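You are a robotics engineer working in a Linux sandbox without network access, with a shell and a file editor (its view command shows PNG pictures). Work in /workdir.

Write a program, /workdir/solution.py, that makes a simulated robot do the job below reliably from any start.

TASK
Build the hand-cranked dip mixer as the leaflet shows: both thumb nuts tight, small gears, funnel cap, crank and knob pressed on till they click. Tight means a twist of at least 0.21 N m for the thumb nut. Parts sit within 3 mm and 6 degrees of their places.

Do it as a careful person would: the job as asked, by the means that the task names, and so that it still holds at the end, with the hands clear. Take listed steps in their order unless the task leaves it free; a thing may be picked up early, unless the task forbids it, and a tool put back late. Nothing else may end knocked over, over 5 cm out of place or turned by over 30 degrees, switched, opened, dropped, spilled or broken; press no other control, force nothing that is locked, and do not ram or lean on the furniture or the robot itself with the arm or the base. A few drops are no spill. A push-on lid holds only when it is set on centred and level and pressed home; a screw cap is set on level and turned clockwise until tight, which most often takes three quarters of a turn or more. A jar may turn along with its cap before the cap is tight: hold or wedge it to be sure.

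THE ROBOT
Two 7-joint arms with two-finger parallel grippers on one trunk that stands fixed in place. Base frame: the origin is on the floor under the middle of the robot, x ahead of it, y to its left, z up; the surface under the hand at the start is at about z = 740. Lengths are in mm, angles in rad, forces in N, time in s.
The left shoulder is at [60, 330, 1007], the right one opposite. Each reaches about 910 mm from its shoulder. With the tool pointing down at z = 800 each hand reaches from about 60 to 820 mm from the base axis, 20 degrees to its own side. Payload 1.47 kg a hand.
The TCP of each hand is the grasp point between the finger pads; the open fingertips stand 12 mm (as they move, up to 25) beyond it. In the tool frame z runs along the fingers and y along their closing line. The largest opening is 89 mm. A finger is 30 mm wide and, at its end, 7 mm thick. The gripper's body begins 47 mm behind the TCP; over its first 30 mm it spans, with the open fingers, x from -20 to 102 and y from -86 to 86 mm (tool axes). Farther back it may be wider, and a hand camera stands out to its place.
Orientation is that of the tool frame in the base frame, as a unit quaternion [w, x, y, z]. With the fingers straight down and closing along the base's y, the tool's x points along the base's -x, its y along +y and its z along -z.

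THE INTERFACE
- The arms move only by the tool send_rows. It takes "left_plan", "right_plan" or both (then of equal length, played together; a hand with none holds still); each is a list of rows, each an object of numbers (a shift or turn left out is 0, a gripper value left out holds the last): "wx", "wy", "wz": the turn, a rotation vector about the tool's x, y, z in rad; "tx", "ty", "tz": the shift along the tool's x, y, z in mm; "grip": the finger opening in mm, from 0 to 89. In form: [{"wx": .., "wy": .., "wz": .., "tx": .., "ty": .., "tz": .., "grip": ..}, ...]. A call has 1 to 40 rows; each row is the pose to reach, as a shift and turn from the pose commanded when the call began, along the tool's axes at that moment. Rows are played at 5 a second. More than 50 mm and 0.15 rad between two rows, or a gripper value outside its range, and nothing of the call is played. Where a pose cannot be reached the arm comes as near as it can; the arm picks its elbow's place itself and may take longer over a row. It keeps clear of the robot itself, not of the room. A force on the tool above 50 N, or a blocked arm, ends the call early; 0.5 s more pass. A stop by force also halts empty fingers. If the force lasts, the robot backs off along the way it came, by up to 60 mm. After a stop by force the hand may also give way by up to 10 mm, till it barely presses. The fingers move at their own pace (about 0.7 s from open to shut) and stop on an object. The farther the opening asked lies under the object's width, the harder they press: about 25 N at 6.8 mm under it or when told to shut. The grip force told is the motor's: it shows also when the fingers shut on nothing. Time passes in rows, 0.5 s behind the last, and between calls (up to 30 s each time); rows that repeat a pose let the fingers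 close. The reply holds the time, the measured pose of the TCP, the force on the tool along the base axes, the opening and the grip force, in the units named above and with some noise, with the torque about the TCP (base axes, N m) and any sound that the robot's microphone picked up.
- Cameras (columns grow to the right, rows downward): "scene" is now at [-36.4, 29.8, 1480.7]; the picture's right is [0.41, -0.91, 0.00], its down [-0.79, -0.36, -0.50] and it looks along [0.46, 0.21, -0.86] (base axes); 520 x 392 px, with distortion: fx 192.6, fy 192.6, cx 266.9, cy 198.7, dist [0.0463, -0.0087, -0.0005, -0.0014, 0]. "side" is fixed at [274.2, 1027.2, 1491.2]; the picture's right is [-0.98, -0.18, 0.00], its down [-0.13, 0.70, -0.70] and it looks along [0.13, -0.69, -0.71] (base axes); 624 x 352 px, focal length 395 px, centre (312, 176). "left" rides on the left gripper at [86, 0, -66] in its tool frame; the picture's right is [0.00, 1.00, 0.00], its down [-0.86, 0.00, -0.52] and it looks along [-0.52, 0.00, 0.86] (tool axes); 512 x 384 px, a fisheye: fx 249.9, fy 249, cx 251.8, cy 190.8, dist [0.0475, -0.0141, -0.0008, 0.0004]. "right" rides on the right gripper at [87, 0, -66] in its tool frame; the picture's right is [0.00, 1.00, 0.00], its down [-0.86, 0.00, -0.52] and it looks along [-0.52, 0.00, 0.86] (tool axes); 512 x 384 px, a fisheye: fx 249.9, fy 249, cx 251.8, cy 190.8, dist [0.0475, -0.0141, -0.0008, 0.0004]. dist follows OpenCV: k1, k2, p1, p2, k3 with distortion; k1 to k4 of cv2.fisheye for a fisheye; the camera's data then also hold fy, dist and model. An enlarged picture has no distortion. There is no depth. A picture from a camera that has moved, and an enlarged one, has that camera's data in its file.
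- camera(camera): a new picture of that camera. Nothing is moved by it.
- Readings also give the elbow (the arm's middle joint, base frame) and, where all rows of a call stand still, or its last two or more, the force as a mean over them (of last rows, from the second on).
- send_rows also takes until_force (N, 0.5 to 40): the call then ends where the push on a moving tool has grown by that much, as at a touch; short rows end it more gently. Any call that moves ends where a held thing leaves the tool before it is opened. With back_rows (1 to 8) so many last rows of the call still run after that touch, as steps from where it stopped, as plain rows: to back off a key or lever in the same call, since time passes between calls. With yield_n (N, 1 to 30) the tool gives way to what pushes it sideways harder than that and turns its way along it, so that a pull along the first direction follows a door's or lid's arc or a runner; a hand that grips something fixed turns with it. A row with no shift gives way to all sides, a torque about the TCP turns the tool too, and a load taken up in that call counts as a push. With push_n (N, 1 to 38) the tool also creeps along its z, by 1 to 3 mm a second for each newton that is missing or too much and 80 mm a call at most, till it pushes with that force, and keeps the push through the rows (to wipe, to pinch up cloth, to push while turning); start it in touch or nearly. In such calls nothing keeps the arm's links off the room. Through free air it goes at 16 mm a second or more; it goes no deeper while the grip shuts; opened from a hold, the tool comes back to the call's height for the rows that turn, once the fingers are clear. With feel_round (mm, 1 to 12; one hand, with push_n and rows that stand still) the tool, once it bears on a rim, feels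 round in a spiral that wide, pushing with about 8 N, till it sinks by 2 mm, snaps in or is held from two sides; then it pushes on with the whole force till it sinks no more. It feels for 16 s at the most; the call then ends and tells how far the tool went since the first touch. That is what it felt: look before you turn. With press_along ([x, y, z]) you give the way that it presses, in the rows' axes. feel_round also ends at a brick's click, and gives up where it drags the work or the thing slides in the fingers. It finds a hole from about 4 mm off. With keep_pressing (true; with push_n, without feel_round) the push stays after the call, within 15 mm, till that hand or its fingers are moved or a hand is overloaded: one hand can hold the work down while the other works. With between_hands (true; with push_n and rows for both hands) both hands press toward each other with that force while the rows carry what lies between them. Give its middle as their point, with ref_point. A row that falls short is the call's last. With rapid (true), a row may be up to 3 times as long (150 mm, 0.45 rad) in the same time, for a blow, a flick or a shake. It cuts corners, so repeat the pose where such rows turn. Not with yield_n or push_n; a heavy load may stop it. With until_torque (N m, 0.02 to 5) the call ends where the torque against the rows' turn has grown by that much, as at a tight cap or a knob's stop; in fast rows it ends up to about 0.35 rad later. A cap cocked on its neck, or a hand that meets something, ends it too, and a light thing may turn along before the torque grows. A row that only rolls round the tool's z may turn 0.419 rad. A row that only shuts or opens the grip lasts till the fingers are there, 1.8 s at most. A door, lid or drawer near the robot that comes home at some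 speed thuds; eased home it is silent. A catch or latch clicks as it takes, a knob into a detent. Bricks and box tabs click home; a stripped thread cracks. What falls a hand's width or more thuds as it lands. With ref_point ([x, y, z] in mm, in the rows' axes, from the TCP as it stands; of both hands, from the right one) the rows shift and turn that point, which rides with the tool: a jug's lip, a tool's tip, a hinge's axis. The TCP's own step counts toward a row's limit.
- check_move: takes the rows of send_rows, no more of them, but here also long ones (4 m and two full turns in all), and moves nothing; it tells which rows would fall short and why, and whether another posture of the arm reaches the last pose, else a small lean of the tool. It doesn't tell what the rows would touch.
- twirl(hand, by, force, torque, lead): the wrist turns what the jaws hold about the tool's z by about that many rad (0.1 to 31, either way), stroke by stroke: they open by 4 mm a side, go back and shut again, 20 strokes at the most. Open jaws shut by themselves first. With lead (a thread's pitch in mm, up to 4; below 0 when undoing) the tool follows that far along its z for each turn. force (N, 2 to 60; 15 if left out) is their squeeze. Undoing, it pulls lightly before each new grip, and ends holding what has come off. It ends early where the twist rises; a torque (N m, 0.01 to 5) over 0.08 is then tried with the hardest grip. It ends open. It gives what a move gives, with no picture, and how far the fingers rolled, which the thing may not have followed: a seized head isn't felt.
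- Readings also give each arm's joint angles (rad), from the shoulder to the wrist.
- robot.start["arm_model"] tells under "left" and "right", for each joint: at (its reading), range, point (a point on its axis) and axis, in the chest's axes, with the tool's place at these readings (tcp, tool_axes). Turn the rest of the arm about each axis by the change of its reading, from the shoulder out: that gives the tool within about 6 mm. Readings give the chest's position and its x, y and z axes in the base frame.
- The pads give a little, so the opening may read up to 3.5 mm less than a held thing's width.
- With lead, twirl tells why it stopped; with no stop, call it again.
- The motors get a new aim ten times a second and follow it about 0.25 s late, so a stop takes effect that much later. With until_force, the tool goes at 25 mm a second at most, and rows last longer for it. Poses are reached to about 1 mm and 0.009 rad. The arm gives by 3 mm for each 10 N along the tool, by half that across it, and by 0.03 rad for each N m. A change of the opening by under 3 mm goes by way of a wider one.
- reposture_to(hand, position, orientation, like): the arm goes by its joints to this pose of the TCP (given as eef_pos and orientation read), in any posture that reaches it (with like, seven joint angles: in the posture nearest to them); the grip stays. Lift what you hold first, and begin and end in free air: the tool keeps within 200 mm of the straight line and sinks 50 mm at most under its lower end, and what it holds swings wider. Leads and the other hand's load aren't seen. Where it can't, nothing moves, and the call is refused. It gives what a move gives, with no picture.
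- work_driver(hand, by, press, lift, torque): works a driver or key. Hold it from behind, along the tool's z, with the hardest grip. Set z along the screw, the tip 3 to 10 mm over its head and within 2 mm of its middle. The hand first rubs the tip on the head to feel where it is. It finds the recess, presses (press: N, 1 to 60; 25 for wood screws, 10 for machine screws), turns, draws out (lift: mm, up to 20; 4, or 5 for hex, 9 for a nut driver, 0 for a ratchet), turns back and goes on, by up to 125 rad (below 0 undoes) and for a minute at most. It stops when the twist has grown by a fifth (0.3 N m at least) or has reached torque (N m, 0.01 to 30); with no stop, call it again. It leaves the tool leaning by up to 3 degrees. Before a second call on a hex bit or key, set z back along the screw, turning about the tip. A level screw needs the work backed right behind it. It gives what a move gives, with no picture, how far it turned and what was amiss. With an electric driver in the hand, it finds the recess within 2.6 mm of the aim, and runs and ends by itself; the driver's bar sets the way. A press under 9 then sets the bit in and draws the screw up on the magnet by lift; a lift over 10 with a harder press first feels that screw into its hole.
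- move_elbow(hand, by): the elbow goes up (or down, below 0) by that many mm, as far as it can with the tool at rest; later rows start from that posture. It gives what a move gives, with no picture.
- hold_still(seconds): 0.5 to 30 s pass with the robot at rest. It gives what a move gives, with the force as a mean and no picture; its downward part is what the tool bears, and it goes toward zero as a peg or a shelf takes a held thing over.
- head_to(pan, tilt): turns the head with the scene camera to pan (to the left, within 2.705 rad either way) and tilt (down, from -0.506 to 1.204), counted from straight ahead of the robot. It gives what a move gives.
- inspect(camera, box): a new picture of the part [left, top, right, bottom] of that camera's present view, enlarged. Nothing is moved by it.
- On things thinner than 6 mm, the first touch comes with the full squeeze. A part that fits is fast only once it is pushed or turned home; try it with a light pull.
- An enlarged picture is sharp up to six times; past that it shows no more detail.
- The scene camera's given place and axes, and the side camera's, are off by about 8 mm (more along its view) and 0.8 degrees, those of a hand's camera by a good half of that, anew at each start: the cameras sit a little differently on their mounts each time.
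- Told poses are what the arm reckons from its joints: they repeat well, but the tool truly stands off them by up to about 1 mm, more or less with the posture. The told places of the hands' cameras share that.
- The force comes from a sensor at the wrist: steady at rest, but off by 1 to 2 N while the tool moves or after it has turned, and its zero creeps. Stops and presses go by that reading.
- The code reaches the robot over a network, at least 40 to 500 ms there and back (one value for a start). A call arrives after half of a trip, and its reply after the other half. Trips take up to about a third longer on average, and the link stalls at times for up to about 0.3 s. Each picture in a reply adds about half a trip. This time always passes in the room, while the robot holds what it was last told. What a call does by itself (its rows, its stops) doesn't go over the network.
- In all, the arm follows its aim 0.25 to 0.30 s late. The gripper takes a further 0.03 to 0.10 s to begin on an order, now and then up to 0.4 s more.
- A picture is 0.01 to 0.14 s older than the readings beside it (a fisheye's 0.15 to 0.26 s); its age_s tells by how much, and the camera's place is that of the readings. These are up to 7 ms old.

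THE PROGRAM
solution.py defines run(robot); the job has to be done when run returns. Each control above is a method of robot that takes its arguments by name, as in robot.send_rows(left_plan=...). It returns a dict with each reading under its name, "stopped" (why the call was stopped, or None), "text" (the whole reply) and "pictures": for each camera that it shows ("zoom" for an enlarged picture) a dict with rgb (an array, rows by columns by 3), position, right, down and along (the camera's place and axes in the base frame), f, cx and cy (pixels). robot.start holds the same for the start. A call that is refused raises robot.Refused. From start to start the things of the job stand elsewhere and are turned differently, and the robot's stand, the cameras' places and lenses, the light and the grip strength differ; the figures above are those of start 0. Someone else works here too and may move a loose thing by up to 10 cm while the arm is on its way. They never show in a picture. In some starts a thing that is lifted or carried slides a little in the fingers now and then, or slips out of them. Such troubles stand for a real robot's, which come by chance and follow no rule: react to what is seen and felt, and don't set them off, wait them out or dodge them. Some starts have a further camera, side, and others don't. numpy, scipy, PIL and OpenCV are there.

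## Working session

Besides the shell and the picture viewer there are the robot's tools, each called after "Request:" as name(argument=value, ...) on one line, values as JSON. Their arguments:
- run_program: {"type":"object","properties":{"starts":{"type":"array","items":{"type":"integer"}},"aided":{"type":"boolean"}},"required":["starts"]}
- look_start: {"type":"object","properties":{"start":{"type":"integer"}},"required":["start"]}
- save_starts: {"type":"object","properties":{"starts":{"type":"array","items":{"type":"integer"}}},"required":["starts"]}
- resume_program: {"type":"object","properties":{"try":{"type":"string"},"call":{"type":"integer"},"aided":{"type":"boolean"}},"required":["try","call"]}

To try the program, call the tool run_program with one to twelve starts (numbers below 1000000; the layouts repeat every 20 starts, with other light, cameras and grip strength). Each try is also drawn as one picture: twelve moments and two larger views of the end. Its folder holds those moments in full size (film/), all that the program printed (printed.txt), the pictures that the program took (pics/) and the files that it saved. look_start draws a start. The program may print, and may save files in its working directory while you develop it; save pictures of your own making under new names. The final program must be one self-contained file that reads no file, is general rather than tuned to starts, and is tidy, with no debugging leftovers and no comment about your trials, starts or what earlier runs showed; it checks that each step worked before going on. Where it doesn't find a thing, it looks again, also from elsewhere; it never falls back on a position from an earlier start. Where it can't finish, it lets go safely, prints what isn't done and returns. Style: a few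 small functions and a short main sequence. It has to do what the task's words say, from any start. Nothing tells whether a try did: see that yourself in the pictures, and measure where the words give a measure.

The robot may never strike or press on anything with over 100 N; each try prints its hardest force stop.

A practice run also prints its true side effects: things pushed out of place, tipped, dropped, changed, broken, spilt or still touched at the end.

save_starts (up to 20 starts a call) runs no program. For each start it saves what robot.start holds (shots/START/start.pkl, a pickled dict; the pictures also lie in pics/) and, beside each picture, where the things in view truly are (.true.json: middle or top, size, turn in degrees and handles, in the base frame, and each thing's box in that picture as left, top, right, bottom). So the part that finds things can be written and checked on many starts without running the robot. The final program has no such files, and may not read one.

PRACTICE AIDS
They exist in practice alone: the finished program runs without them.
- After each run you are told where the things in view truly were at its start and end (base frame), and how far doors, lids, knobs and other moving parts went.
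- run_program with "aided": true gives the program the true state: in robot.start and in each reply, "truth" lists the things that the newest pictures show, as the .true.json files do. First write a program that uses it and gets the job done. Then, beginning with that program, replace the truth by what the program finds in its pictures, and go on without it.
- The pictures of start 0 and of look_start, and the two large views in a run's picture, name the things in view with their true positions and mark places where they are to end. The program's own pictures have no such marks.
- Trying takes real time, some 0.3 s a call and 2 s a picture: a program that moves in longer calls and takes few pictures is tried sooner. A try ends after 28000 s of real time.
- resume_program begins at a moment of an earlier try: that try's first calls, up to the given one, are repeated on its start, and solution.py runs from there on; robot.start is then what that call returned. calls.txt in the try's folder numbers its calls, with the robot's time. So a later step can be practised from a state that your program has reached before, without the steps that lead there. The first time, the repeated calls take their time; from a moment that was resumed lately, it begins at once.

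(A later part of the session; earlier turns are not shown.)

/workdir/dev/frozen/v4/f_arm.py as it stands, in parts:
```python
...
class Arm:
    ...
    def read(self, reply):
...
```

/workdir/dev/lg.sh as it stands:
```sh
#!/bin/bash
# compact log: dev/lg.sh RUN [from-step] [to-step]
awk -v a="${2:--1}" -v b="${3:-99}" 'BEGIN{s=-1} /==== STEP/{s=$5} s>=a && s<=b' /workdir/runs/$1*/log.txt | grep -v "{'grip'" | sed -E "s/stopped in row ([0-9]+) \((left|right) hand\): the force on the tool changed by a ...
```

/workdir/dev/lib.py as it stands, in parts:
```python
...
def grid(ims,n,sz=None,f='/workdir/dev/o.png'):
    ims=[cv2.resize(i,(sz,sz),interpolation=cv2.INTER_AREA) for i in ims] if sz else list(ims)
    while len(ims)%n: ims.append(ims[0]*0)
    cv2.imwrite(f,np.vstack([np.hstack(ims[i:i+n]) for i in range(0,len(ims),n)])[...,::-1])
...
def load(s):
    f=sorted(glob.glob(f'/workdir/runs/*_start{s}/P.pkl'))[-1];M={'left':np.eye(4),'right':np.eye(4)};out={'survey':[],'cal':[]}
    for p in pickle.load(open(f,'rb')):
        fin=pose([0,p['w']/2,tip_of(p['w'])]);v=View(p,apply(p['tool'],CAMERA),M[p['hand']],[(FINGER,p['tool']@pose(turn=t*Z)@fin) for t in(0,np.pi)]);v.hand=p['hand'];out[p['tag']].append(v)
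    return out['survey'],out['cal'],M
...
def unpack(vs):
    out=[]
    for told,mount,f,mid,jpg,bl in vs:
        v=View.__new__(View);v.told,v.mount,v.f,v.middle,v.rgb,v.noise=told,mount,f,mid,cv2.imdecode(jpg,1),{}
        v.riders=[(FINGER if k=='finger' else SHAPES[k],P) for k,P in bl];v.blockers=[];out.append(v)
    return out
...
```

View /workdir/dev/o.png

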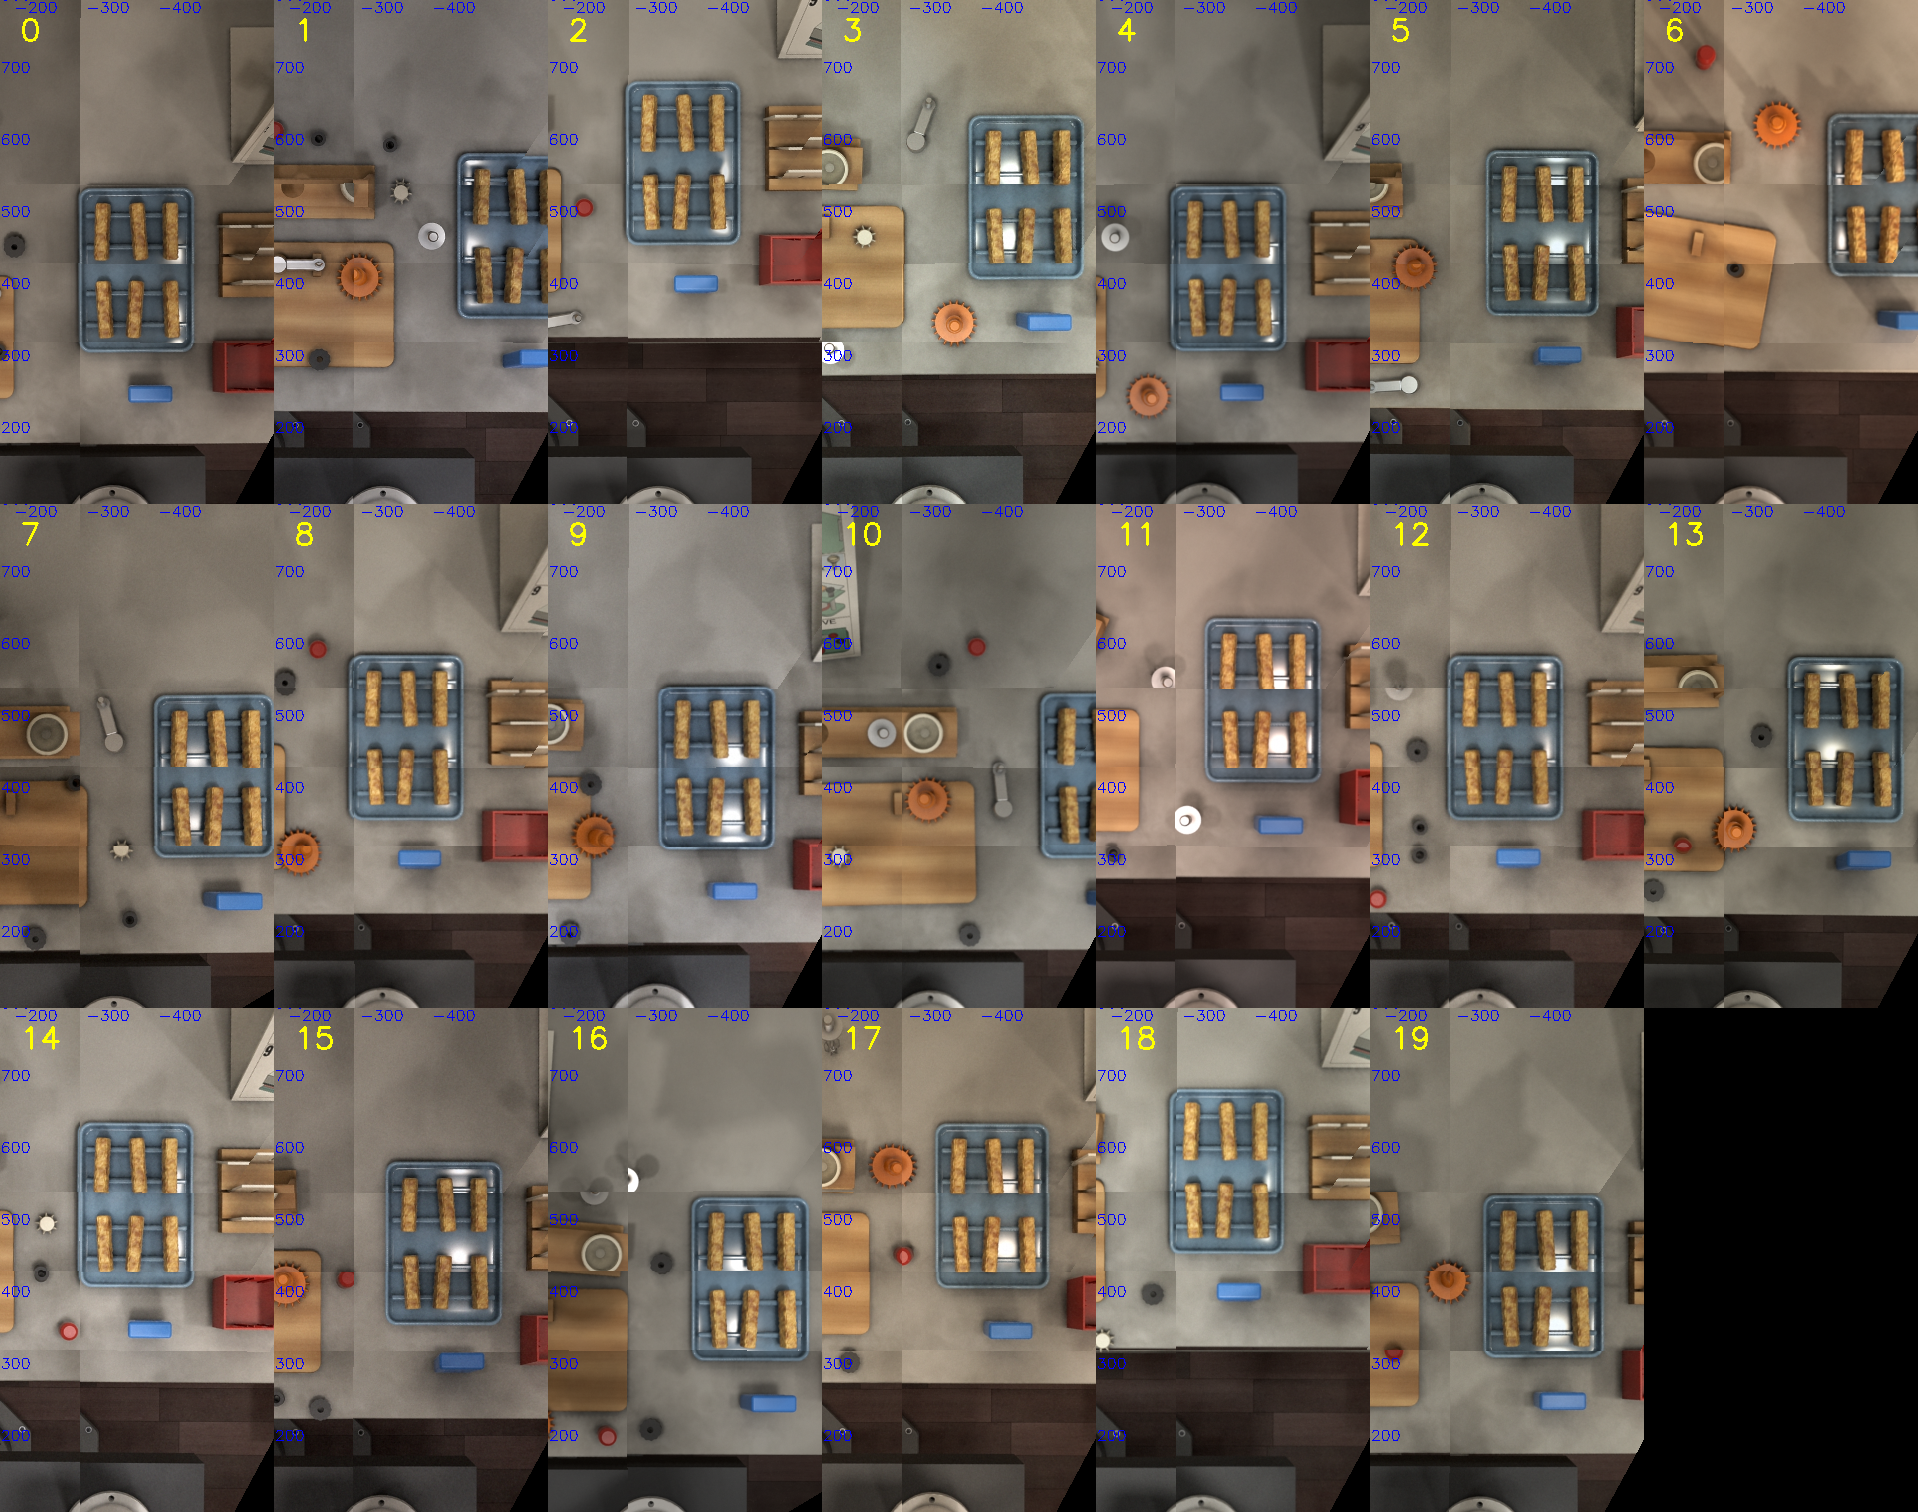

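```bash
cd /workdir && W=230 dev/lg.sh 019_start80 0 1 | grep -v 'fit#.* 2 m.*0\.0[0-9]* .*XXXX' | head -120 | cut -c1-200 | awk 'NR>8' | head -95
```

```text
[343] l 4 {tx: 0.49, ty: 0.18, tz: 6.39} {uf: 4} -> [340.2 374.2 772.1] F [0.3 0. 0.1] M [0. 0.03 0.] w 21.6 
[345] l 4 {tx: -0.11, ty: -0.09, tz: -20.0} {uf: 20} -> [339.9 373.9 791.4] F [0.3 0.2 -0.5] M [-0.05 0.04 -0.01] w 9.2 
[347] fit#60 ring 1 m 0.67 d [0.21 -0.47 -0.36] deg [0.07 -0.07 0.79] at [334.77 417.22 760.67] tilt 0.5
[347] fit#61 ring 1 m 0.66 d [0.65 -0.46 -0.42] deg [0.04 -0.33 0.23] at [334.73 417.2 760.7] tilt 0.7
[357] fit#62 mixer 2 m 0.45 d [0.19 0.49 0.99] deg [0.01 0.02 -0.33] at [-1.31 2.84 1.1] tilt 0.0
[357] fit#63 base 2 m 0.45 d [0.03 -0.04 0.13] deg [-0. 0.02 -0.] at [394.69 219.55 741.33] tilt 0.0
[360] fit#64 ring 1 m 0.72 d [0.05 0.17 -0.55] deg [0.06 -0.12 -0.05] at [394.72 219.51 806.9] tilt 0.1
[360] fit#65 ring 1 m 0.71 d [0.15 0.13 -1.07] deg [-0.38 -0.8 -0.11] at [394.6 219.61 807.09] tilt 0.9
[361] l 1 {tx: 0.05, ty: -0.02} -> [352.7 208.6 837.1] F [0.3 0.6 -0.2] M [-0.09 0.06 0.] w 9.2 
[362] l 1 {tx: -0.02, ty: -0.14} -> [352.8 208.7 837.] F [0.1 0.5 -0.1] M [-0.08 0.03 0.] w 9.2 
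[363] l 34 {tx: -0.12, ty: -0.23, tz: 67.23} {uf: 5} -> [353. 208.1 786.2] F [-0.3 0.4 0.7] M [0.01 -0.03 -0.01] w 9.2 STOP28
[363] INSERT ring True h -0.5 
[365] l 7 {tz: -50.0} -> [352.8 208.6 836.2] F [0.2 0.2 0.] M [-0.02 0.03 -0.01] w 21.2 
[373] fit#66 ring 2 m 0.77 d [-0.05 -1.07 -0.66] deg [0.18 -0.22 0.76] at [394.68 218.5 755.67] tilt 0.3
[373] fit#67 ring 2 m 0.77 d [0.01 0.01 0.] deg [0.01 -0.01 0.12] at [394.66 218.5 755.68] tilt 0.0
[373] fit#68 ring 2 m 0.77 d [-0. -0. 0.] deg [-0. 0. 0.01] at [394.68 218.5 755.67] tilt 0.3
[373] DONE 0 ring off [1.06 -0.03 -0.66] tilt 0.0 yaw 0.9
[373] ==== STEP 1 bowl
[373] choose bowl 0.9s left cost 3.2 tilt 0 w 6.4 G [-0. 49.16 79.75]
[382] fit#69 bowl 2 m 0.50 d [-0.58 0.7 -0.93] deg [0.58 -0.21 -0.18] at [452.4 408.02 739.41] tilt 0.2
[382] fit#70 bowl 2 m 0.50 d [-0.01 -0.01 -0.01] deg [0.01 0. -0.03] at [452.45 407.92 739.41] tilt 0.0
[382] fit#71 bowl 2 m 0.50 d [-0. 0. -0.] deg [0. 0. -0.] at [452.4 408.02 739.41] tilt 0.2
[382] choose bowl 0.4s left cost 3.2 tilt 0 w 6.4 G [0. 49.16 79.75]
[386] fit#72 bowl 1 m 0.51 d [0.18 0.2 0.01] deg [0.11 -0.03 -0.] at [452.66 408.19 739.41] tilt 0.1
[387] l 5 {tx: 0.56, ty: -0.12, tz: 23.96} {uf: 5} -> [425.8 450.7 824.6] F [0.1 0.1 0.3] M [-0.01 0.03 0.] w 18.4 
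[388] l 3 {tx: 0.13, ty: 0.11, tz: 5.56} {uf: 4} -> [427.1 449.9 819.7] F [0. 0.1 -0.2] M [-0.02 0. -0.01] w 18.4 
[390] l 4 {tx: 0.15, ty: 3.65, tz: -19.66} {uf: 20} -> [426.9 449.9 839.2] F [-0.3 -0.1 -2.2] M [0.08 0. 0.] w 6.4 
[392] fit#73 bowl 1 m 0.42 d [-0.17 -0.21 -0.55] deg [-0.11 -0.04 -0.36] at [452.95 409.04 759.52] tilt 0.5
[392] fit#74 bowl 1 m 0.42 d [0.11 -0.37 -0.8] deg [-0.16 -0.09 -0.14] at [452.94 409.21 759.78] tilt 0.5
[392] fit#75 bowl 1 m 0.43 d [-0.04 -0.15 -0.2] deg [-0.04 -0.01 -0.15] at [452.9 409.18 759.73] tilt 0.5
[392] fit#76 bowl 1 m 0.42 d [0.34 -0.35 -0.75] deg [-0.19 14.19 0.1] at [452.98 409.17 759.76] tilt 0.5
[392] fit#77 bowl 1 m 0.42 d [0.25 -0.37 -0.81] deg [-0.15 5.61 0.01] at [452.94 409.22 759.79] tilt 0.5
[392] fit#78 bowl 1 m 0.42 d [0.2 -0.37 -0.8] deg [-0.17 -0.09 -0.04] at [452.96 409.22 759.8] tilt 0.5
[392] fit#79 bowl 1 m 0.42 d [0.15 -0.39 -0.8] deg [-0.16 -5.85 -0.1] at [452.91 409.22 759.78] tilt 0.5
[392] fit#80 bowl 1 m 0.42 d [0.06 -0.47 -0.74] deg [-0.15 -14.43 -0.03] at [452.77 409.23 759.7] tilt 0.5
[402] fit#81 mixer 2 m 0.67 d [-0.15 -0.05 0.19] deg [0. 0. 0.1] at [0.2 -0.7 0.19] tilt 0.0
[402] fit#82 ring 2 m 0.73 d [-0.08 0.07 0.11] deg [0. 0.01 0.] at [394.43 218.52 755.97] tilt 0.0
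[407] fit#83 bowl 1 m 0.33 d [1.2 -1.75 0.25] deg [0.12 0.16 -1.01] at [397.03 217.4 780.09] tilt 0.1
[407] fit#84 bowl 1 m 0.35 d [1.38 -1.09 -0.57] deg [0.44 0.87 -1.72] at [397.66 216.06 780.77] tilt 0.7
[408] l 1 {tx: -1.23, ty: 1.55, tz: 0.29, wz: 0.02} -> [435.5 242.4 860.2] F [0.2 0.8 -1.9] M [-0.05 -0.06 0.02] w 6.4 
[409] l 1 {tx: -0.23, ty: 0.41, tz: 0.08} -> [434.7 241.9 860.9] F [0.1 0.4 -1.9] M [-0.01 -0.09 0.01] w 6.4 
[410] l 19 {tx: -0.38, ty: -7.61, tz: 36.2} {uf: 5} -> [435.8 242.5 847.5] F [2. 0.5 -1.3] M [0.07 -0.18 0.] w 6.4 STOP10
[411] l 2 {} {push_n: 8, press_along: [-0.0, -0.18, 0.98], feel_round: 3} -> [440.1 244.4 846.1] F [0.5 -2.2 5.3] M [-0.23 -0.01 0.06] w 6.4 {the left tool went since the first touch: [3.7, 1.7, -0.5]
[412] l 5 {tx: -0.01, ty: -1.71, tz: 8.46} {uf: 5} -> [439.6 245.8 846.1] F [-0.1 0.3 -1.5] M [0.05 -0.06 0.] w 6.4 STOP3
[412] INSERT bowl False h 5.5 
[413] l 4 {tx: -0.08, ty: 3.9, tz: -19.62} {uf: 20} -> [438.8 245.8 866.3] F [0. 0.1 -2.2] M [0.04 -0.09 0.] w 6.4 
[423] fit#85 mixer 2 m 0.49 d [-0.04 0.97 0.3] deg [0.01 0. 0.23] at [0.75 -0.43 0.29] tilt 0.0
[423] fit#86 ring 2 m 0.67 d [-0.28 0.49 -0.29] deg [0. 0. 0.] at [394.1 219.98 755.99] tilt 0.0
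[428] fit#87 bowl 1 m 0.32 d [1.79 -0.42 0.23] deg [0.19 0.27 0.05] at [396.28 219.61 780.46] tilt 0.3
[428] fit#88 bowl 1 m 0.37 d [0.39 -0.04 1.51] deg [0.82 0.95 -0.24] at [396.2 220.01 778.83] tilt 1.1
[429] l 1 {tx: 0.43, ty: 0.58, tz: 0.11, wx: -0.02, wy: -0.01} -> [434.1 242.9 861.6] F [0. -0.2 -1.9] M [0.08 -0.09 0.] w 6.4 
[430] l 1 {tx: -0.87, ty: -1.43, tz: -0.28} -> [435.5 245.1 860.8] F [-0.2 0. -2.3] M [0.06 -0.1 0.] w 6.4 
[431] l 18 {tx: 0.79, ty: -6.56, tz: 34.81} {uf: 5} -> [436.3 244.4 852.5] F [0.8 -1.5 -1.4] M [-0.04 -0.24 0.11] w 6.4 STOP8
[432] l 2 {} {push_n: 8, press_along: [0.01, -0.2, 0.98], feel_round: 3} -> [441.9 247. 848.] F [-1.2 -0.9 8.5] M [0.01 0.17 -0.01] w 6.4 {the left tool went since the first touch: [4.5, 2.0, -2.8]} 
[433] l 5 {tx: 0.23, ty: -2.0, tz: 9.03} {uf: 5} -> [441.2 246.4 848.1] F [-0.5 0.3 -0.8] M [0.04 -0.08 0.01] w 6.4 STOP3
[433] INSERT bowl False h 6.1 
[434] l 4 {tx: -0.55, ty: 4.24, tz: -19.54} {uf: 20} -> [441.3 246.4 868.] F [0. -0.2 -2.3] M [0.08 -0.09 -0.02] w 6.4 
[444] fit#89 mixer 2 m 0.55 d [-0.01 -0.31 0.27] deg [0.01 -0.01 -0.05] at [-0.11 0.23 0.17] tilt 0.0
[444] fit#90 ring 2 m 0.72 d [-0.13 0.31 -0.11] deg [0. -0. 0.] at [393.96 219.99 756.15] tilt 0.0
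[449] fit#91 bowl 1 m 0.32 d [1.19 -0.44 0.5] deg [0.11 0.21 1.84] at [394.8 220.11 780.97] tilt 0.5
[449] fit#92 bowl 1 m 0.33 d [0.3 0.18 -0.49] deg [0.27 1.12 -0.3] at [395.4 218.8 781.97] tilt 1.0
[450] l 1 {tx: -0.78, ty: 0.76, tz: 0.17, wz: -0.03} -> [433.6 244.5 862.6] F [-0.4 0.1 -2.5] M [0.06 -0.14 0.] w 6.4 
[451] l 1 {tx: -0.33, ty: -0.68, tz: -0.13} -> [434.6 245.3 863.4] F [-0.1 -0.1 -1.9] M [0.08 -0.11 -0.01] w 6.4 
[452] l 19 {tx: 0.64, ty: -6.99, tz: 36.59} {uf: 5} -> [435.7 245.4 851.7] F [1.8 -0.1 -1.3] M [0.09 -0.15 0.03] w 6.4 STOP9
[453] l 2 {} {push_n: 8, press_along: [0.02, -0.2, 0.98], feel_round: 3} -> [440.5 246.9 847.8] F [-1.8 2.1 7.5] M [0.17 0.2 -0.07] w 6.4 {the left tool went since the first touch: [4.1, 1.6, -2.6]} 
[454] l 4 {tx: 0.3, ty: -1.67, tz: 7.76} {uf: 5} -> [440.3 246.9 847.9] F [-0.1 0.4 -1.2] M [0.03 -0.05 -0.01] w 6.4 STOP3
[454] INSERT bowl False h 5.2 
[455] l 4 {tx: -0.66, ty: 4.28, tz: -19.53} {uf: 20} -> [439.3 246.4 867.5] F [-0.1 -0.1 -2.3] M [0.07 -0.1 0.] w 6.4 
[455] TROUBLE the bowl does not go home
[455] CALL recover
[457] l 4 {tx: -0.62, ty: 4.12, tz: -19.56} {uf: 20} -> [439.9 246.7 887.3] F [0.1 0.1 -2.2] M [0.03 -0.06 -0.01] w 6.4 
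[457] CALL scan [394.1 219.97 762.99]
[472] MIXER 4 m 0.70 [0.18 -0.87 -0.65] 0.1
[472] update 5 4s missing [knob] new []
[472] CALL set_down left
[476] fit#93 bowl 1 m 0.25 d [1.19 -0.82 -0.29] deg [0.06 0.16 -0.9] at [320.41 401.66 760.17] tilt 0.2
[476] fit#94 bowl 1 m 0.28 d [0.19 -0.24 1.32] deg [1.54 0.51 -0.79] at [319.34 401.78 757.64] tilt 1.4
[476] TROUBLE the bowl is not in the fingers as it should be
[476] CALL recover
[478] l 4 {tx: -0.5, ty: 4.14, tz: -19.56} {uf: 20} -> [285.6 432.4 862.9] F [0. 0.1 -2.1] M [0.06 0.07 -0.01] w 6.4 
[478] CALL scan [394.1 219.97 762.99]
[495] MIXER 4 m 0.63 [0.16 -0.06 -0.56] 0.0
[495] update 5 4s missing [knob] new []
[495] CALL set_down left
[499] fit#95 bowl 1 m 0.24 d [0.12 -0.54 0.05] deg [0.11 0.04 0.38] at [409.63 410.04 759.76] tilt 0.3
[499] fit#96 bowl 1 m 0.31 d [-0.86 -0.05 1.82] deg [1.67 -0.03 0.52] at [408.16 409.54 757.] tilt 1.8
[500] l 1 {tx: 1.07, ty: -1.23, tz: -0.28, wx: -0.03, wz: -0.01} -> [368.1 433.1 842.6] F [0. 0.6 -1.8] M [0. 0.1 0.] w 6.4 
[501] l 1 {tx: -1.29, ty: 0.59, tz: 0.18} -> [368.4 431.1 842.1] F [-0.2 0.1 -2.] M [0.04 0.05 0.01] w 6.4 
[502] l 18 {tx: 0.93, ty: -9.04, tz: 34.35} {uf: 3} -> [367.6 431.2 829.7] F [-0.2 0.1 -1.3] M [0.01 0.06 -0.02] w 6.4 STOP9
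[504] l 4 {tz: -30.0} -> [361.7 435. 858.2] F [0.3 0. -0.3] M [0. 0.03 0.] w 17.9 
[504] CALL scan [409.84 409.51 781.56]
[520] MIXER 2 m 0.71 [-1.29 0.09 0.19] 0.1
[520] update 5 2s missing [] new [(knob, [360, 573, 758], 11)]
[520] ==== STEP 1 bowl
[520] choose bowl 0.3s left cost 3.7 tilt 0 w 6.4 G [0. 49.16 79.75]
```

```bash
cd /workdir && python3 - <<'P'
import cv2,numpy as np
d='runs/019_start80/'
ims=[cv2.resize(cv2.imread(d+f'fit{n:03d}.jpg')[:,:400],(640,640),interpolation=cv2.INTER_CUBIC) for n in(73,83,88,91,96,72)]
cv2.imwrite('dev/o.png',np.vstack([np.hstack(ims[:3]),np.hstack(ims[3:])]))
P
```

```text
(no output)
```

View /workdir/dev/o.png

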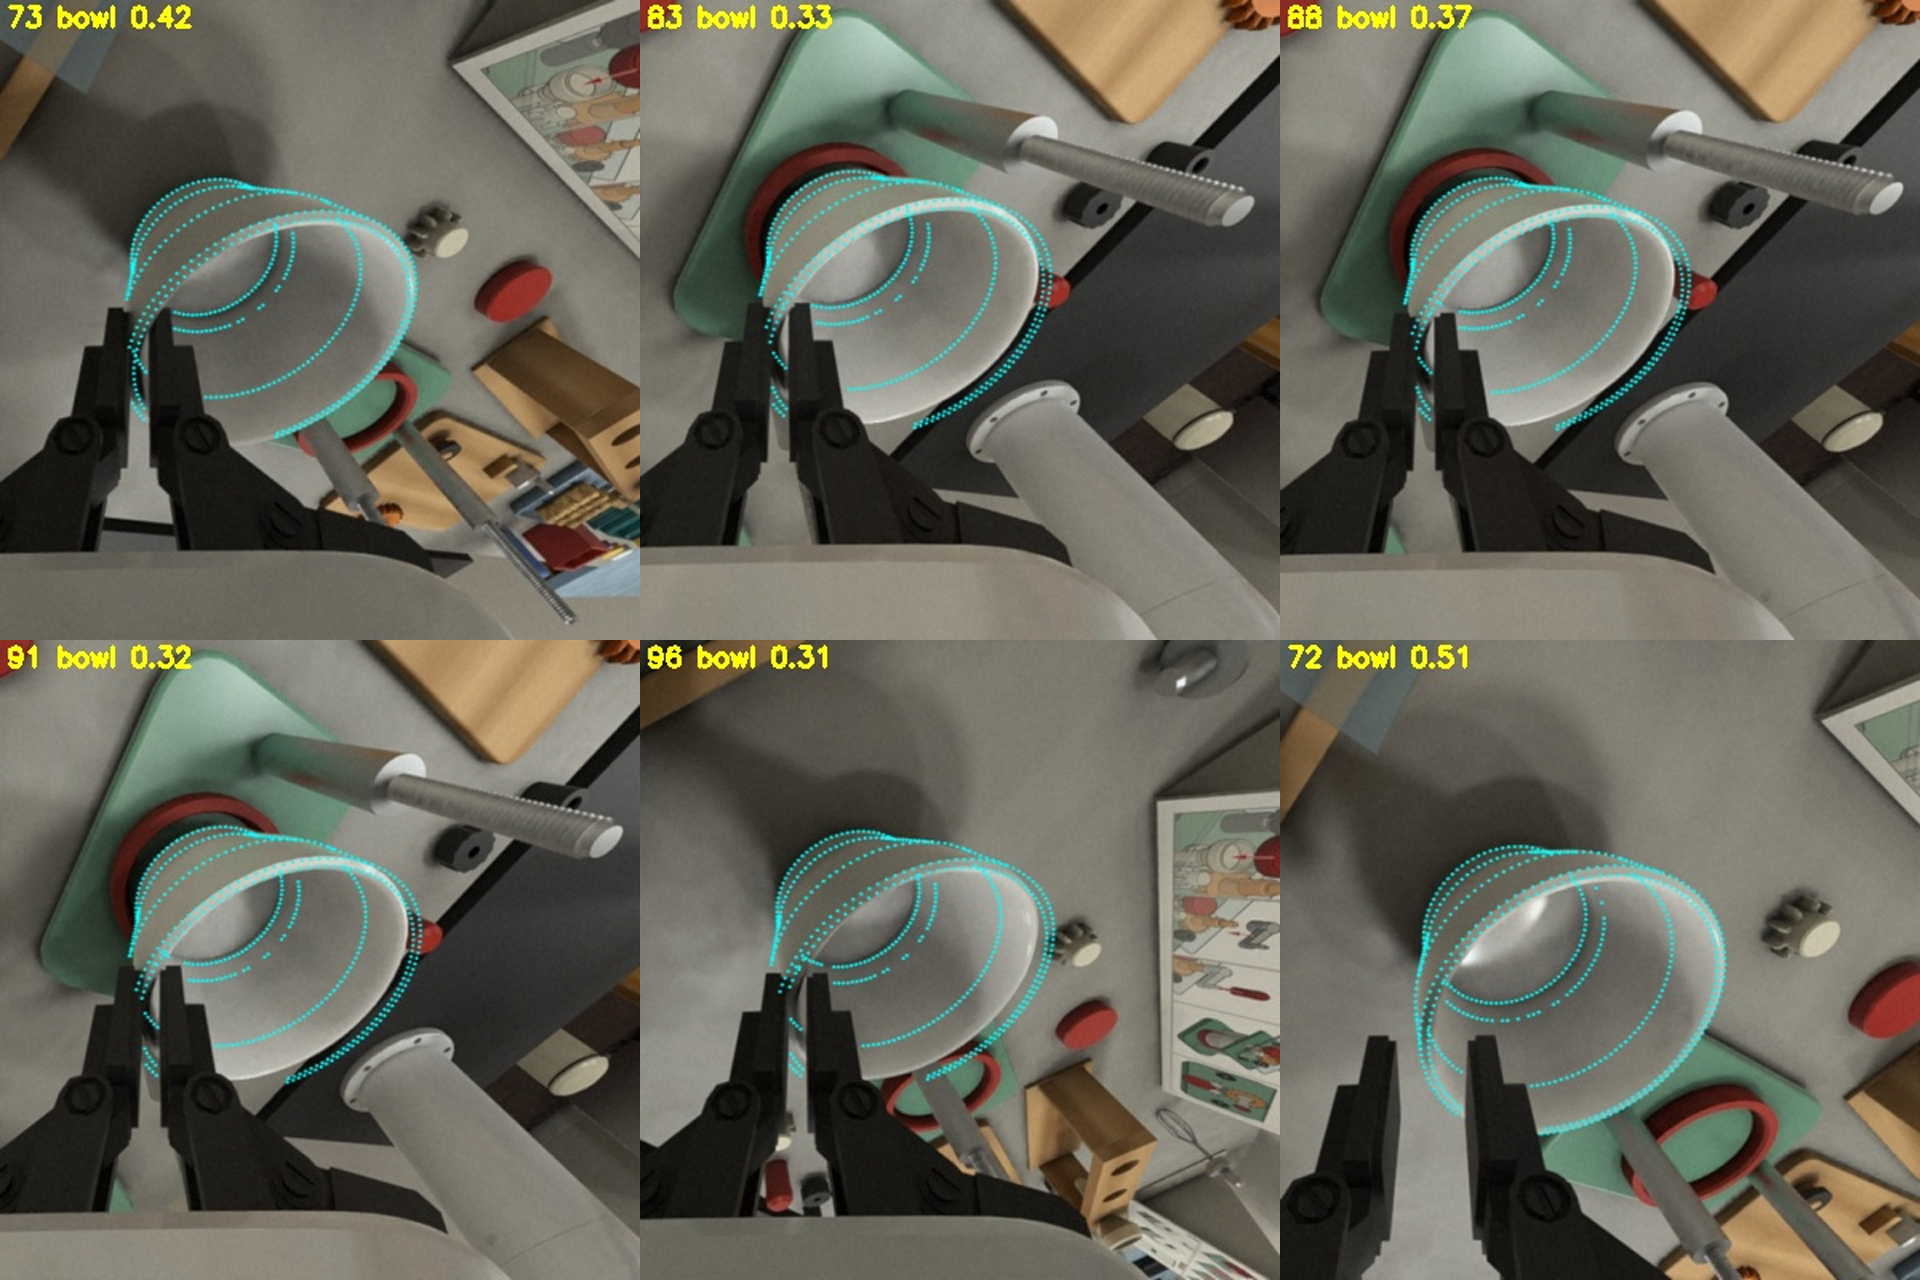

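```bash
cd /workdir && W=170 dev/lg.sh 019_start80 1 1 | awk -F'[][]' '$2>=520 && $2<=700' | grep -v "fit#.*d \[-*0\.* -*0\.* -*0\.*\]" | head -50; grep -E 'update' runs/019_start80/log.txt | cut -c1-200 | head -8
```

```text
[520] MIXER 2 m 0.71 [-1.29 0.09 0.19] 0.1
[520] update 5 2s missing [] new [(knob, [360, 573, 758], 11)]
[520] ==== STEP 1 bowl
[520] choose bowl 0.3s left cost 3.7 tilt 0 w 6.4 G [0. 49.16 79.75]
[527] fit#97 bowl 2 m 0.49 d [-0.22 -0.16 -0.84] deg [-0.2 0.19 0.64] at [411.95 404.19 739.23] tilt 0.2
[527] fit#98 bowl 2 m 0.49 d [0.04 0.06 0.05] deg [-0. 0.01 0.07] at [412.08 404.32 739.29] tilt 0.0
[527] choose bowl 0.2s left cost 3.5 tilt 0 w 6.4 G [0. 49.16 79.75]
[531] fit#100 bowl 1 m 0.51 d [-0.29 0.26 0.03] deg [0.11 -0.03 0.] at [411.8 404.65 739.32] tilt 0.1
[532] l 5 {tx: 0.19, ty: 0.17, tz: 23.23} {uf: 5} -> [386.2 447.6 825.2] F [-0.3 0.1 -0.2] M [-0.03 -0.04 0.01] w 17.9 
[533] l 4 {tx: -0.09, ty: -0.3, tz: 6.22} {uf: 4} -> [386.8 446.8 819.2] F [0.2 0.1 0.2] M [-0.01 0.04 -0.01] w 17.9 
[535] l 4 {ty: 3.76, tz: -19.64} {uf: 20} -> [386.6 446.9 839.] F [-0.1 -0.1 -2.6] M [0.09 0.03 -0.01] w 6.9 
[537] fit#101 bowl 1 m 0.43 d [0.51 0.25 -0.37] deg [-0.03 0.08 -0.07] at [411.93 404.77 759.66] tilt 0.2
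[537] fit#102 bowl 1 m 0.44 d [0.39 0.13 -0.76] deg [0.03 0.25 -0.3] at [412.01 405.12 759.98] tilt 0.3
[537] fit#103 bowl 1 m 0.43 d [0.21 -0.08 -0.19] deg [0. 0.04 0.21] at [411.98 404.94 759.84] tilt 0.2
[537] fit#104 bowl 1 m 0.43 d [0.69 0.14 -0.82] deg [0.07 14.49 0.05] at [411.98 405.16 760.] tilt 0.3
[537] fit#105 bowl 1 m 0.44 d [0.62 0.14 -0.81] deg [0.07 5.92 -0.03] at [411.99 405.15 760.] tilt 0.3
[537] fit#106 bowl 1 m 0.43 d [0.58 0.14 -0.81] deg [0.06 0.2 -0.09] at [411.99 405.15 760.01] tilt 0.3
[537] fit#107 bowl 1 m 0.43 d [0.54 0.14 -0.81] deg [0.05 -5.51 -0.14] at [412.01 405.15 760.01] tilt 0.3
[537] fit#108 bowl 1 m 0.44 d [0.18 0.21 -0.62] deg [0.03 -13.94 -0.16] at [411.95 404.97 759.85] tilt 0.4
[538] TROUBLE the bowl has slipped out of the fingers
[538] CALL recover
[539] CALL scan [386.2 446.5 949.7]
[556] update 5 5s missing [bowl] new []
[556] ==== STEP 1 bowl
[556] CALL sweep
[656] MIXER 5 m 0.62 [1.08 -0.14 0.2] 0.0
[656] update 32 19s missing [] new [(bowl, [231, 200, 799], 77)]
[656] choose bowl 2.2s left cost 8.2 tilt -20 w 6.4 G [-8.45 48.88 79.92]
[667] fit#109 bowl 2 m 0.11 d [-0.95 0.03 -0.8] deg [4.85 1.75 0.23] at [263.83 200.37 789.04] tilt 75.0
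[667] TROUBLE the bowl is not where it was
[667] CALL recover
[667] CALL scan [230.74 199.62 798.94]
[683] MIXER 5 m 0.67 [-0.2 -0.7 -0.07] 0.1
[683] update 5 6s missing [bowl] new [(nut, [229, 129, 749], 3)]
[683] ==== STEP 1 bowl
[683] CALL sweep
[139 t213] update 32 174s missing [] new [('board', [332, -56, 755], 0), ('rack', [483, -16, 779], 0), ('base', [395, 219, 813], 0), ('leaflet', [676, 145, 875], 60), ('rails', [469, 569, 747], 0), ('
[188 t324] update 5 2s missing [] new []
[204 t346] update 5 2s missing [] new []
[250 t442] update 5 1s missing [] new []
[265 t464] update 5 2s missing [] new []
[314 t563] update 5 1s missing [] new []
[329 t584] update 5 1s missing [] new []
[472 t856] update 5 4s missing ['knob'] new []
```

```bash
cd /workdir && cat > dev/scanview.py <<'P'
# python3 dev/scanview.py RUN:CALL ... -> views of scans
exec(open('/workdir/dev/lib.py').read())
ims=[]
for a in sys.argv[1:]:
    r,c,*k=a.split(':');vs=unpack(pickle.load(open(glob.glob(f'/workdir/runs/{r}*/scan{int(c):04d}.pkl')[0],'rb')))
    ims+=[vs[int(i)].rgb for i in k] if k else [v.rgb for v in vs[:4]]
grid(ims,4,400)
P
ls runs/019_start80 | grep scan | head -12; python3 dev/scanview.py 019_start80:$(ls runs/019_start80 | grep scan | sed -E 's/scan0*([0-9]+).pkl/\1/' | awk '$1>538' | head -1)
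```

```text
scan0188.pkl
scan0204.pkl
scan0250.pkl
scan0265.pkl
scan0314.pkl
scan0329.pkl
scan0472.pkl
scan0495.pkl
scan0520.pkl
scan0556.pkl
scan0656.pkl
scan0683.pkl
```

View /workdir/dev/o.png

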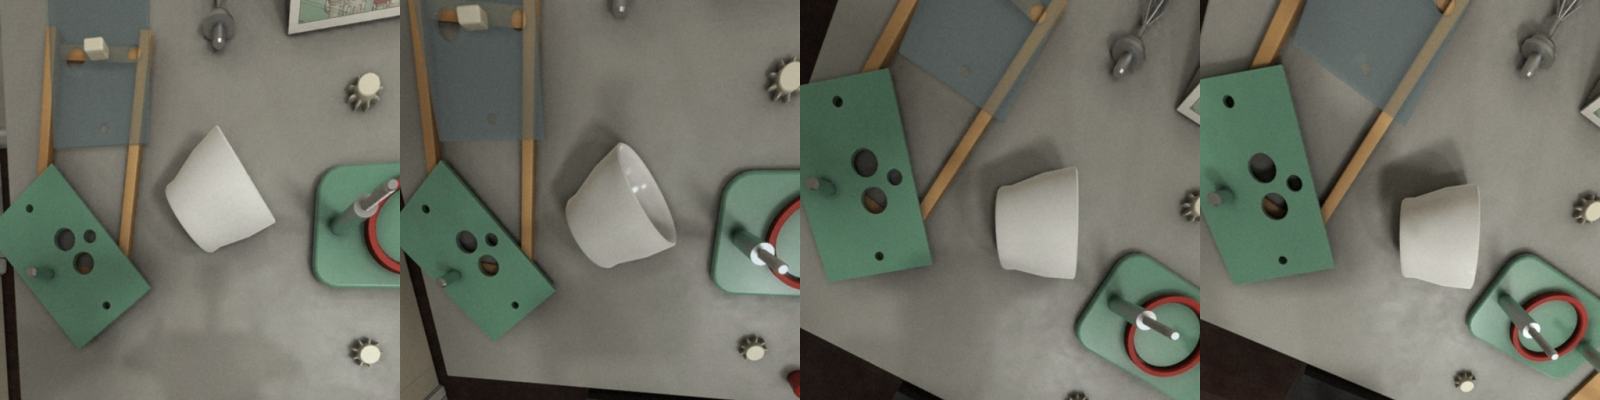

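```bash
cd /workdir && W=150 dev/lg.sh 019_start98 4 4 | awk -F'[][]' '$2<=410' | grep -E 'choose|TROUB|update|fit' | awk '!/fit#/ || NR%8==1' | head -14; echo; W=170 dev/lg.sh 019_start86 16 16 | grep -E 'choose.*cost|TROUB|update|CALL|fit#.* 2 m' | head -40
```

```text
[373] choose whisk 2.9s right cost 7.4 tilt 35 w 11.8 G [6.92 0. 105.51]
[382] fit#108 whisk 2 m 0.18 d [-1.55 0.49 -0.51] deg [0.97 -3.07 1.16] at [716.64 -414.01 755.36] tilt 63.7
[382] fit#116 whisk 2 m 0.15 d [-1.88 -0.22 0.15] deg [0.93 2.56 0.89] at [719.25 -419.5 765.25] tilt 76.1
[382] TROUBLE the whisk is not where it was
[399] update 5 3s missing [] new [(whisk, [736, -529, 765], 94)]
[399] choose whisk 2.3s right cost 16.9 tilt -50 w 11.8 G [-13.3 0. 104.]
[407] fit#121 whisk 2 m 0.17 d [0.18 2.56 -2.06] deg [2.11 0.2 -1.22] at [719.65 -566.83 750.01] tilt 73.2
[407] fit#129 whisk 2 m 0.12 d [-0.6 1.4 -0.51] deg [-4.92 -2.5 2.54] at [722.45 -563.79 740.26] tilt 57.5
[407] TROUBLE the whisk is not where it was

[901] CALL set_aside crank
[901] choose crank 0.5s right cost 15.5 tilt 65 w 77 G [25.5 -11.26 27.84]
[901] choose crank 0.3s left cost 2.7 tilt 0 w 77 G [25.5 0. 25.42]
[901] choose crank 0.5s right cost 15.5 tilt 65 w 77 G [25.5 -11.26 27.84]
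[909] fit#251 crank 2 m 0.50 d [0.65 -1.29 -2.44] deg [-0.93 -7.53 0.4] at [314.19 -140.66 752.61] tilt 89.0
[909] fit#252 crank 2 m 0.50 d [0.03 -0.04 -0.06] deg [0.04 -0.07 -0.02] at [314.2 -140.7 752.53] tilt 89.0
[909] fit#253 crank 2 m 0.45 d [-0.43 0.35 0.05] deg [-18.48 -9.37 0.3] at [314. -138.93 753.94] tilt 89.3
[909] fit#254 crank 2 m 0.48 d [0.62 -1.29 -2.44] deg [-14.71 -21.29 -0.55] at [314.11 -140.68 752.37] tilt 88.5
[909] fit#255 crank 2 m 0.30 d [-0.42 -1.09 -3.67] deg [-0.12 -5.17 1.61] at [313.95 -140.39 749.5] tilt 69.3
[909] fit#256 crank 2 m 0.25 d [-1.04 -0.86 -3.22] deg [10.63 -2.62 0.09] at [313.24 -140.12 751.97] tilt 73.9
[909] fit#257 crank 2 m 0.48 d [0.76 -1.27 -2.59] deg [18.45 -7.76 1.57] at [314.16 -140.64 752.83] tilt 89.6
[909] fit#258 crank 2 m 0.50 d [0.7 -1.31 -2.48] deg [12.89 6.36 1.21] at [314.22 -140.67 752.73] tilt 89.5
[909] fit#259 crank 2 m 0.50 d [0.64 -1.31 -2.41] deg [-1.15 12. 0.35] at [314.24 -140.66 752.75] tilt 89.5
[909] fit#260 crank 2 m 0.45 d [-0.4 0.31 -0.] deg [-13.02 4.6 0.93] at [314.04 -138.97 754.01] tilt 89.6
[909] fit#261 crank 2 m 0.18 d [-1.73 0.7 0.51] deg [-0.39 -1.27 2.59] at [313.25 -130.65 733.34] tilt 65.4
[909] fit#262 crank 2 m 0.27 d [0.03 -0.34 1.82] deg [-2.51 1.29 3.98] at [310.61 -136.02 740.03] tilt 40.8
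[909] fit#263 crank 2 m 0.23 d [-0.06 -0.96 1.19] deg [5.57 -0.61 -1.84] at [311.83 -140.1 749.53] tilt 43.3
[909] fit#264 crank 2 m 0.17 d [-0.05 -0.48 3.08] deg [0.05 -0.14 -0.02] at [317.35 -135.93 770.24] tilt 73.8
[909] fit#265 crank 2 m 0.21 d [-1.74 -0.93 -1.53] deg [3.82 -5.18 0.83] at [310.16 -132.92 772.4] tilt 106.2
[909] fit#266 crank 2 m 0.35 d [1.67 -0.62 5.1] deg [-2.86 -0.66 -0.59] at [309.69 -134.14 777.14] tilt 125.2
[909] fit#267 crank 2 m 0.33 d [2.7 -0.86 3.68] deg [-9.52 -2.02 3.68] at [316.55 -139.14 765.35] tilt 125.5
[909] fit#268 crank 2 m 0.19 d [-0.88 0.38 0.36] deg [-5.45 1.46 -2.99] at [314.22 -137.04 743.54] tilt 95.8
[909] choose crank 0.3s right cost 9.9 tilt 90 w 77 G [25.5 -12.42 24.]
[909] choose crank 1.3s right cost 12.0 tilt 65 w 77 G [25.5 -8.54 26.58]
[909] choose crank 0.5s right cost 9.7 tilt 90 w 77 G [25.5 -12.42 24.]
[909] choose crank 1.3s right cost 12.0 tilt 65 w 77 G [25.5 -8.54 26.58]
[909] choose crank 0.3s right cost 10.0 tilt 90 w 77 G [25.5 -12.42 24.]
[909] choose crank 1.4s right cost 12.1 tilt 65 w 77 G [25.5 -8.54 26.58]
[909] choose crank 0.3s right cost 9.7 tilt 90 w 77 G [25.5 -12.42 24.]
[916] fit#269 crank 2 m 0.49 d [0.16 0.37 0.27] deg [-0.35 0.49 -0.05] at [314.35 -140.32 752.96] tilt 88.8
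[916] fit#270 crank 2 m 0.49 d [-0. 0. 0.] deg [-0.02 -0.03 -0.01] at [314.34 -140.32 752.98] tilt 88.8
[916] fit#271 crank 2 m 0.48 d [0.15 0.36 0.26] deg [-20.19 0.33 -0.15] at [314.25 -140.35 752.85] tilt 88.9
[916] fit#272 crank 2 m 0.46 d [0.16 0.29 0.16] deg [-14.1 -14.15 -0.3] at [314.2 -140.43 752.64] tilt 89.0
[916] fit#273 crank 2 m 0.49 d [0.17 0.37 0.24] deg [-0.4 -19.16 -0.04] at [314.33 -140.33 752.93] tilt 88.5
[916] fit#274 crank 2 m 0.43 d [1.02 -0.36 -2.96] deg [7.71 -9.8 -2.01] at [314.26 -140.85 752.69] tilt 88.2
[916] fit#275 crank 2 m 0.43 d [0.98 -0.37 -2.9] deg [14.06 3.6 -2.88] at [314.19 -140.88 752.66] tilt 88.6
[916] fit#276 crank 2 m 0.37 d [2.8 -1.25 -1.03] deg [1.05 -2.77 2.4] at [316.34 -140.57 759.49] tilt 110.3
[916] fit#277 crank 2 m 0.40 d [3.37 -1.82 -2.63] deg [-8.75 2.59 1.04] at [317.59 -141.68 755.67] tilt 108.4
[916] fit#278 crank 2 m 0.48 d [0.13 0.35 0.24] deg [-14.39 14. 0.29] at [314.51 -140.32 752.88] tilt 89.2
[916] fit#279 crank 2 m 0.18 d [0.93 0.52 0.43] deg [-4.68 1.28 -0.92] at [314.31 -134.49 733.2] tilt 70.5
```

```bash
cd /workdir && W=190 dev/lg.sh 019_start86 16 16 | grep -vE 'fit#|choose' | head -42; grep -E 'update' runs/019_start98/log.txt | head -3 | grep -oE "missing \[[^]]*\]|\('whisk', [^)]*\)" 
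```

```text
[901] ==== STEP 16 crank
[901] CALL set_aside crank
[921] r 3 {tx: 0.3, ty: 0.25, tz: 13.73} {uf: 5} -> [306.5 -104.6 770.2] F [-0.3 -0.2 0.2] M [0.03 -0.04 0.01] w 88.7 
[922] r 4 {tx: -0.52, ty: -0.14, tz: 6.5} {uf: 4} -> [306.9 -105.8 763.3] F [-0.1 0. -0.1] M [0. -0.02 0.01] w 88.7 
[924] r 4 {tx: 0.44, ty: -1.64, tz: -19.93} {uf: 20} -> [306.4 -106. 783.3] F [0.1 -0.1 -0.5] M [0.02 0.02 -0.01] w 76.9 
[926] CALL set_down right
[932] r 1 {tx: -0.29, ty: 0.13, wy: 0.02} -> [350.1 5.3 785.5] F [0.1 -0.7 -0.4] M [0.11 0.01 0.] w 76.9 
[933] r 1 {tx: -0.29, ty: -0.37} -> [349. 4.9 785.2] F [-0.1 -0.5 -0.3] M [0.08 0. 0.] w 76.9 
[934] r 19 {tx: -0.98, ty: 0.68, tz: 36.57} {uf: 3} -> [349.8 4.8 765.4] F [0.2 0. 0.4] M [0.03 -0.01 0.] w 76.9 STOP12
[936] r 3 {tz: -20.0} -> [350.2 3.6 785.5] F [0. 0.1 -0.2] M [-0.02 0.01 0.] w 88.7 
[936] CALL scan [350.1 -0.24 752.79]
[956] update 5 2s missing [] new []
[956] CALL scan [309.73 -108.14 753.47]
[973] update 5 1s missing [] new []
[973] CALL set_aside crank
[986] r 3 {tx: 0.52, ty: -0.05, tz: 14.11} {uf: 5} -> [351.4 6.6 768.9] F [0.1 -0.3 -0.1] M [0.03 0.01 0.] w 88.7 
[987] r 3 {tx: -0.7, ty: -0.53, tz: 5.8} {uf: 4} -> [350.7 6.1 763.1] F [0.1 -0.1 -0.2] M [0.02 0.02 0.] w 88.7 
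[989] r 4 {tx: 0.19, ty: -1.64, tz: -19.93} {uf: 20} -> [350.2 5.4 783.3] F [0. -0.1 -0.2] M [0.01 -0.01 0.] w 76.9 
[991] CALL set_down right
[995] r 1 {tx: 1.02, ty: -0.2} -> [325.1 24.2 785.3] F [0. 0.2 -0.4] M [-0.03 0. 0.] w 76.9 
[996] r 1 {tx: -0.46} -> [325.1 24.1 786.1] F [0.1 0.2 -0.6] M [-0.03 0.01 0.] w 76.9 
[997] r 19 {tx: -0.43, ty: -0.23, tz: 37.32} {uf: 3} -> [325.3 23.9 766.1] F [-0.1 -0.1 0.6] M [-0.02 0. 0.] w 76.9 STOP12
[999] r 3 {tz: -20.0} -> [324.9 23.5 786.] F [-0.1 0. 0.1] M [0. -0.01 0.] w 88.7 
[999] CALL scan [329.96 20.13 753.32]
[1017] MIXER 2 m 0.56 [-0.85 0.88 0.59] 0.2
[1017] update 5 1s missing [] new []
[1017] CALL scan [348.72 1.41 752.83]
[1038] MIXER 2 m 0.53 [0.16 0.1 0.19] 0.0
[1038] update 5 2s missing [] new []
[1038] CALL set_aside crank
[1054] r 3 {tx: -0.05, ty: -0.29, tz: 14.29} {uf: 5} -> [325.1 24.5 766.3] F [0. 0.1 -0.2] M [0. 0. 0.] w 88.7 
[1055] r 3 {tx: -0.37, ty: 0.35, tz: 5.92} {uf: 4} -> [325.3 24.6 760.7] F [0. -0.2 -0.2] M [0.03 0. 0.] w 88.7 
[1057] r 4 {tx: 0.33, ty: -1.24, tz: -19.96} {uf: 20} -> [325.3 24.3 780.] F [0.1 0.1 -0.2] M [-0.02 0.01 0.] w 76.9 
[1059] CALL set_down right
[1063] r 1 {tx: -0.31, ty: -0.46, tz: -0.01} -> [339.1 45.9 783.2] F [0.1 -0.4 -0.3] M [0.07 0.02 0.] w 76.9 
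[1064] r 1 {tx: -0.12, ty: 0.54} -> [339.9 45.3 782.7] F [0.1 -0.2 -0.1] M [0.04 0. 0.] w 76.9 
[1065] r 19 {tx: 0.28, ty: -0.26, tz: 36.77, wy: 0.01} {uf: 3} -> [339.9 45.8 762.7] F [0.1 0.1 0.] M [0. -0.01 0.] w 76.9 STOP12
[1067] r 3 {tz: -20.0} -> [339.4 45.4 782.5] F [-0.1 0. -0.1] M [0.01 -0.02 0.] w 88.7 
[1067] CALL scan [340.28 40.04 752.75]
[1086] MIXER 2 m 0.60 [0.06 -0.47 -0.39] 0.1
[1086] update 5 2s missing [] new []
[1086] CALL scan [328.72 20.79 752.27]
missing []
('whisk', [629, 75, 786], 1)
('whisk', [677, -413, 776], 47)
missing []
missing []
```

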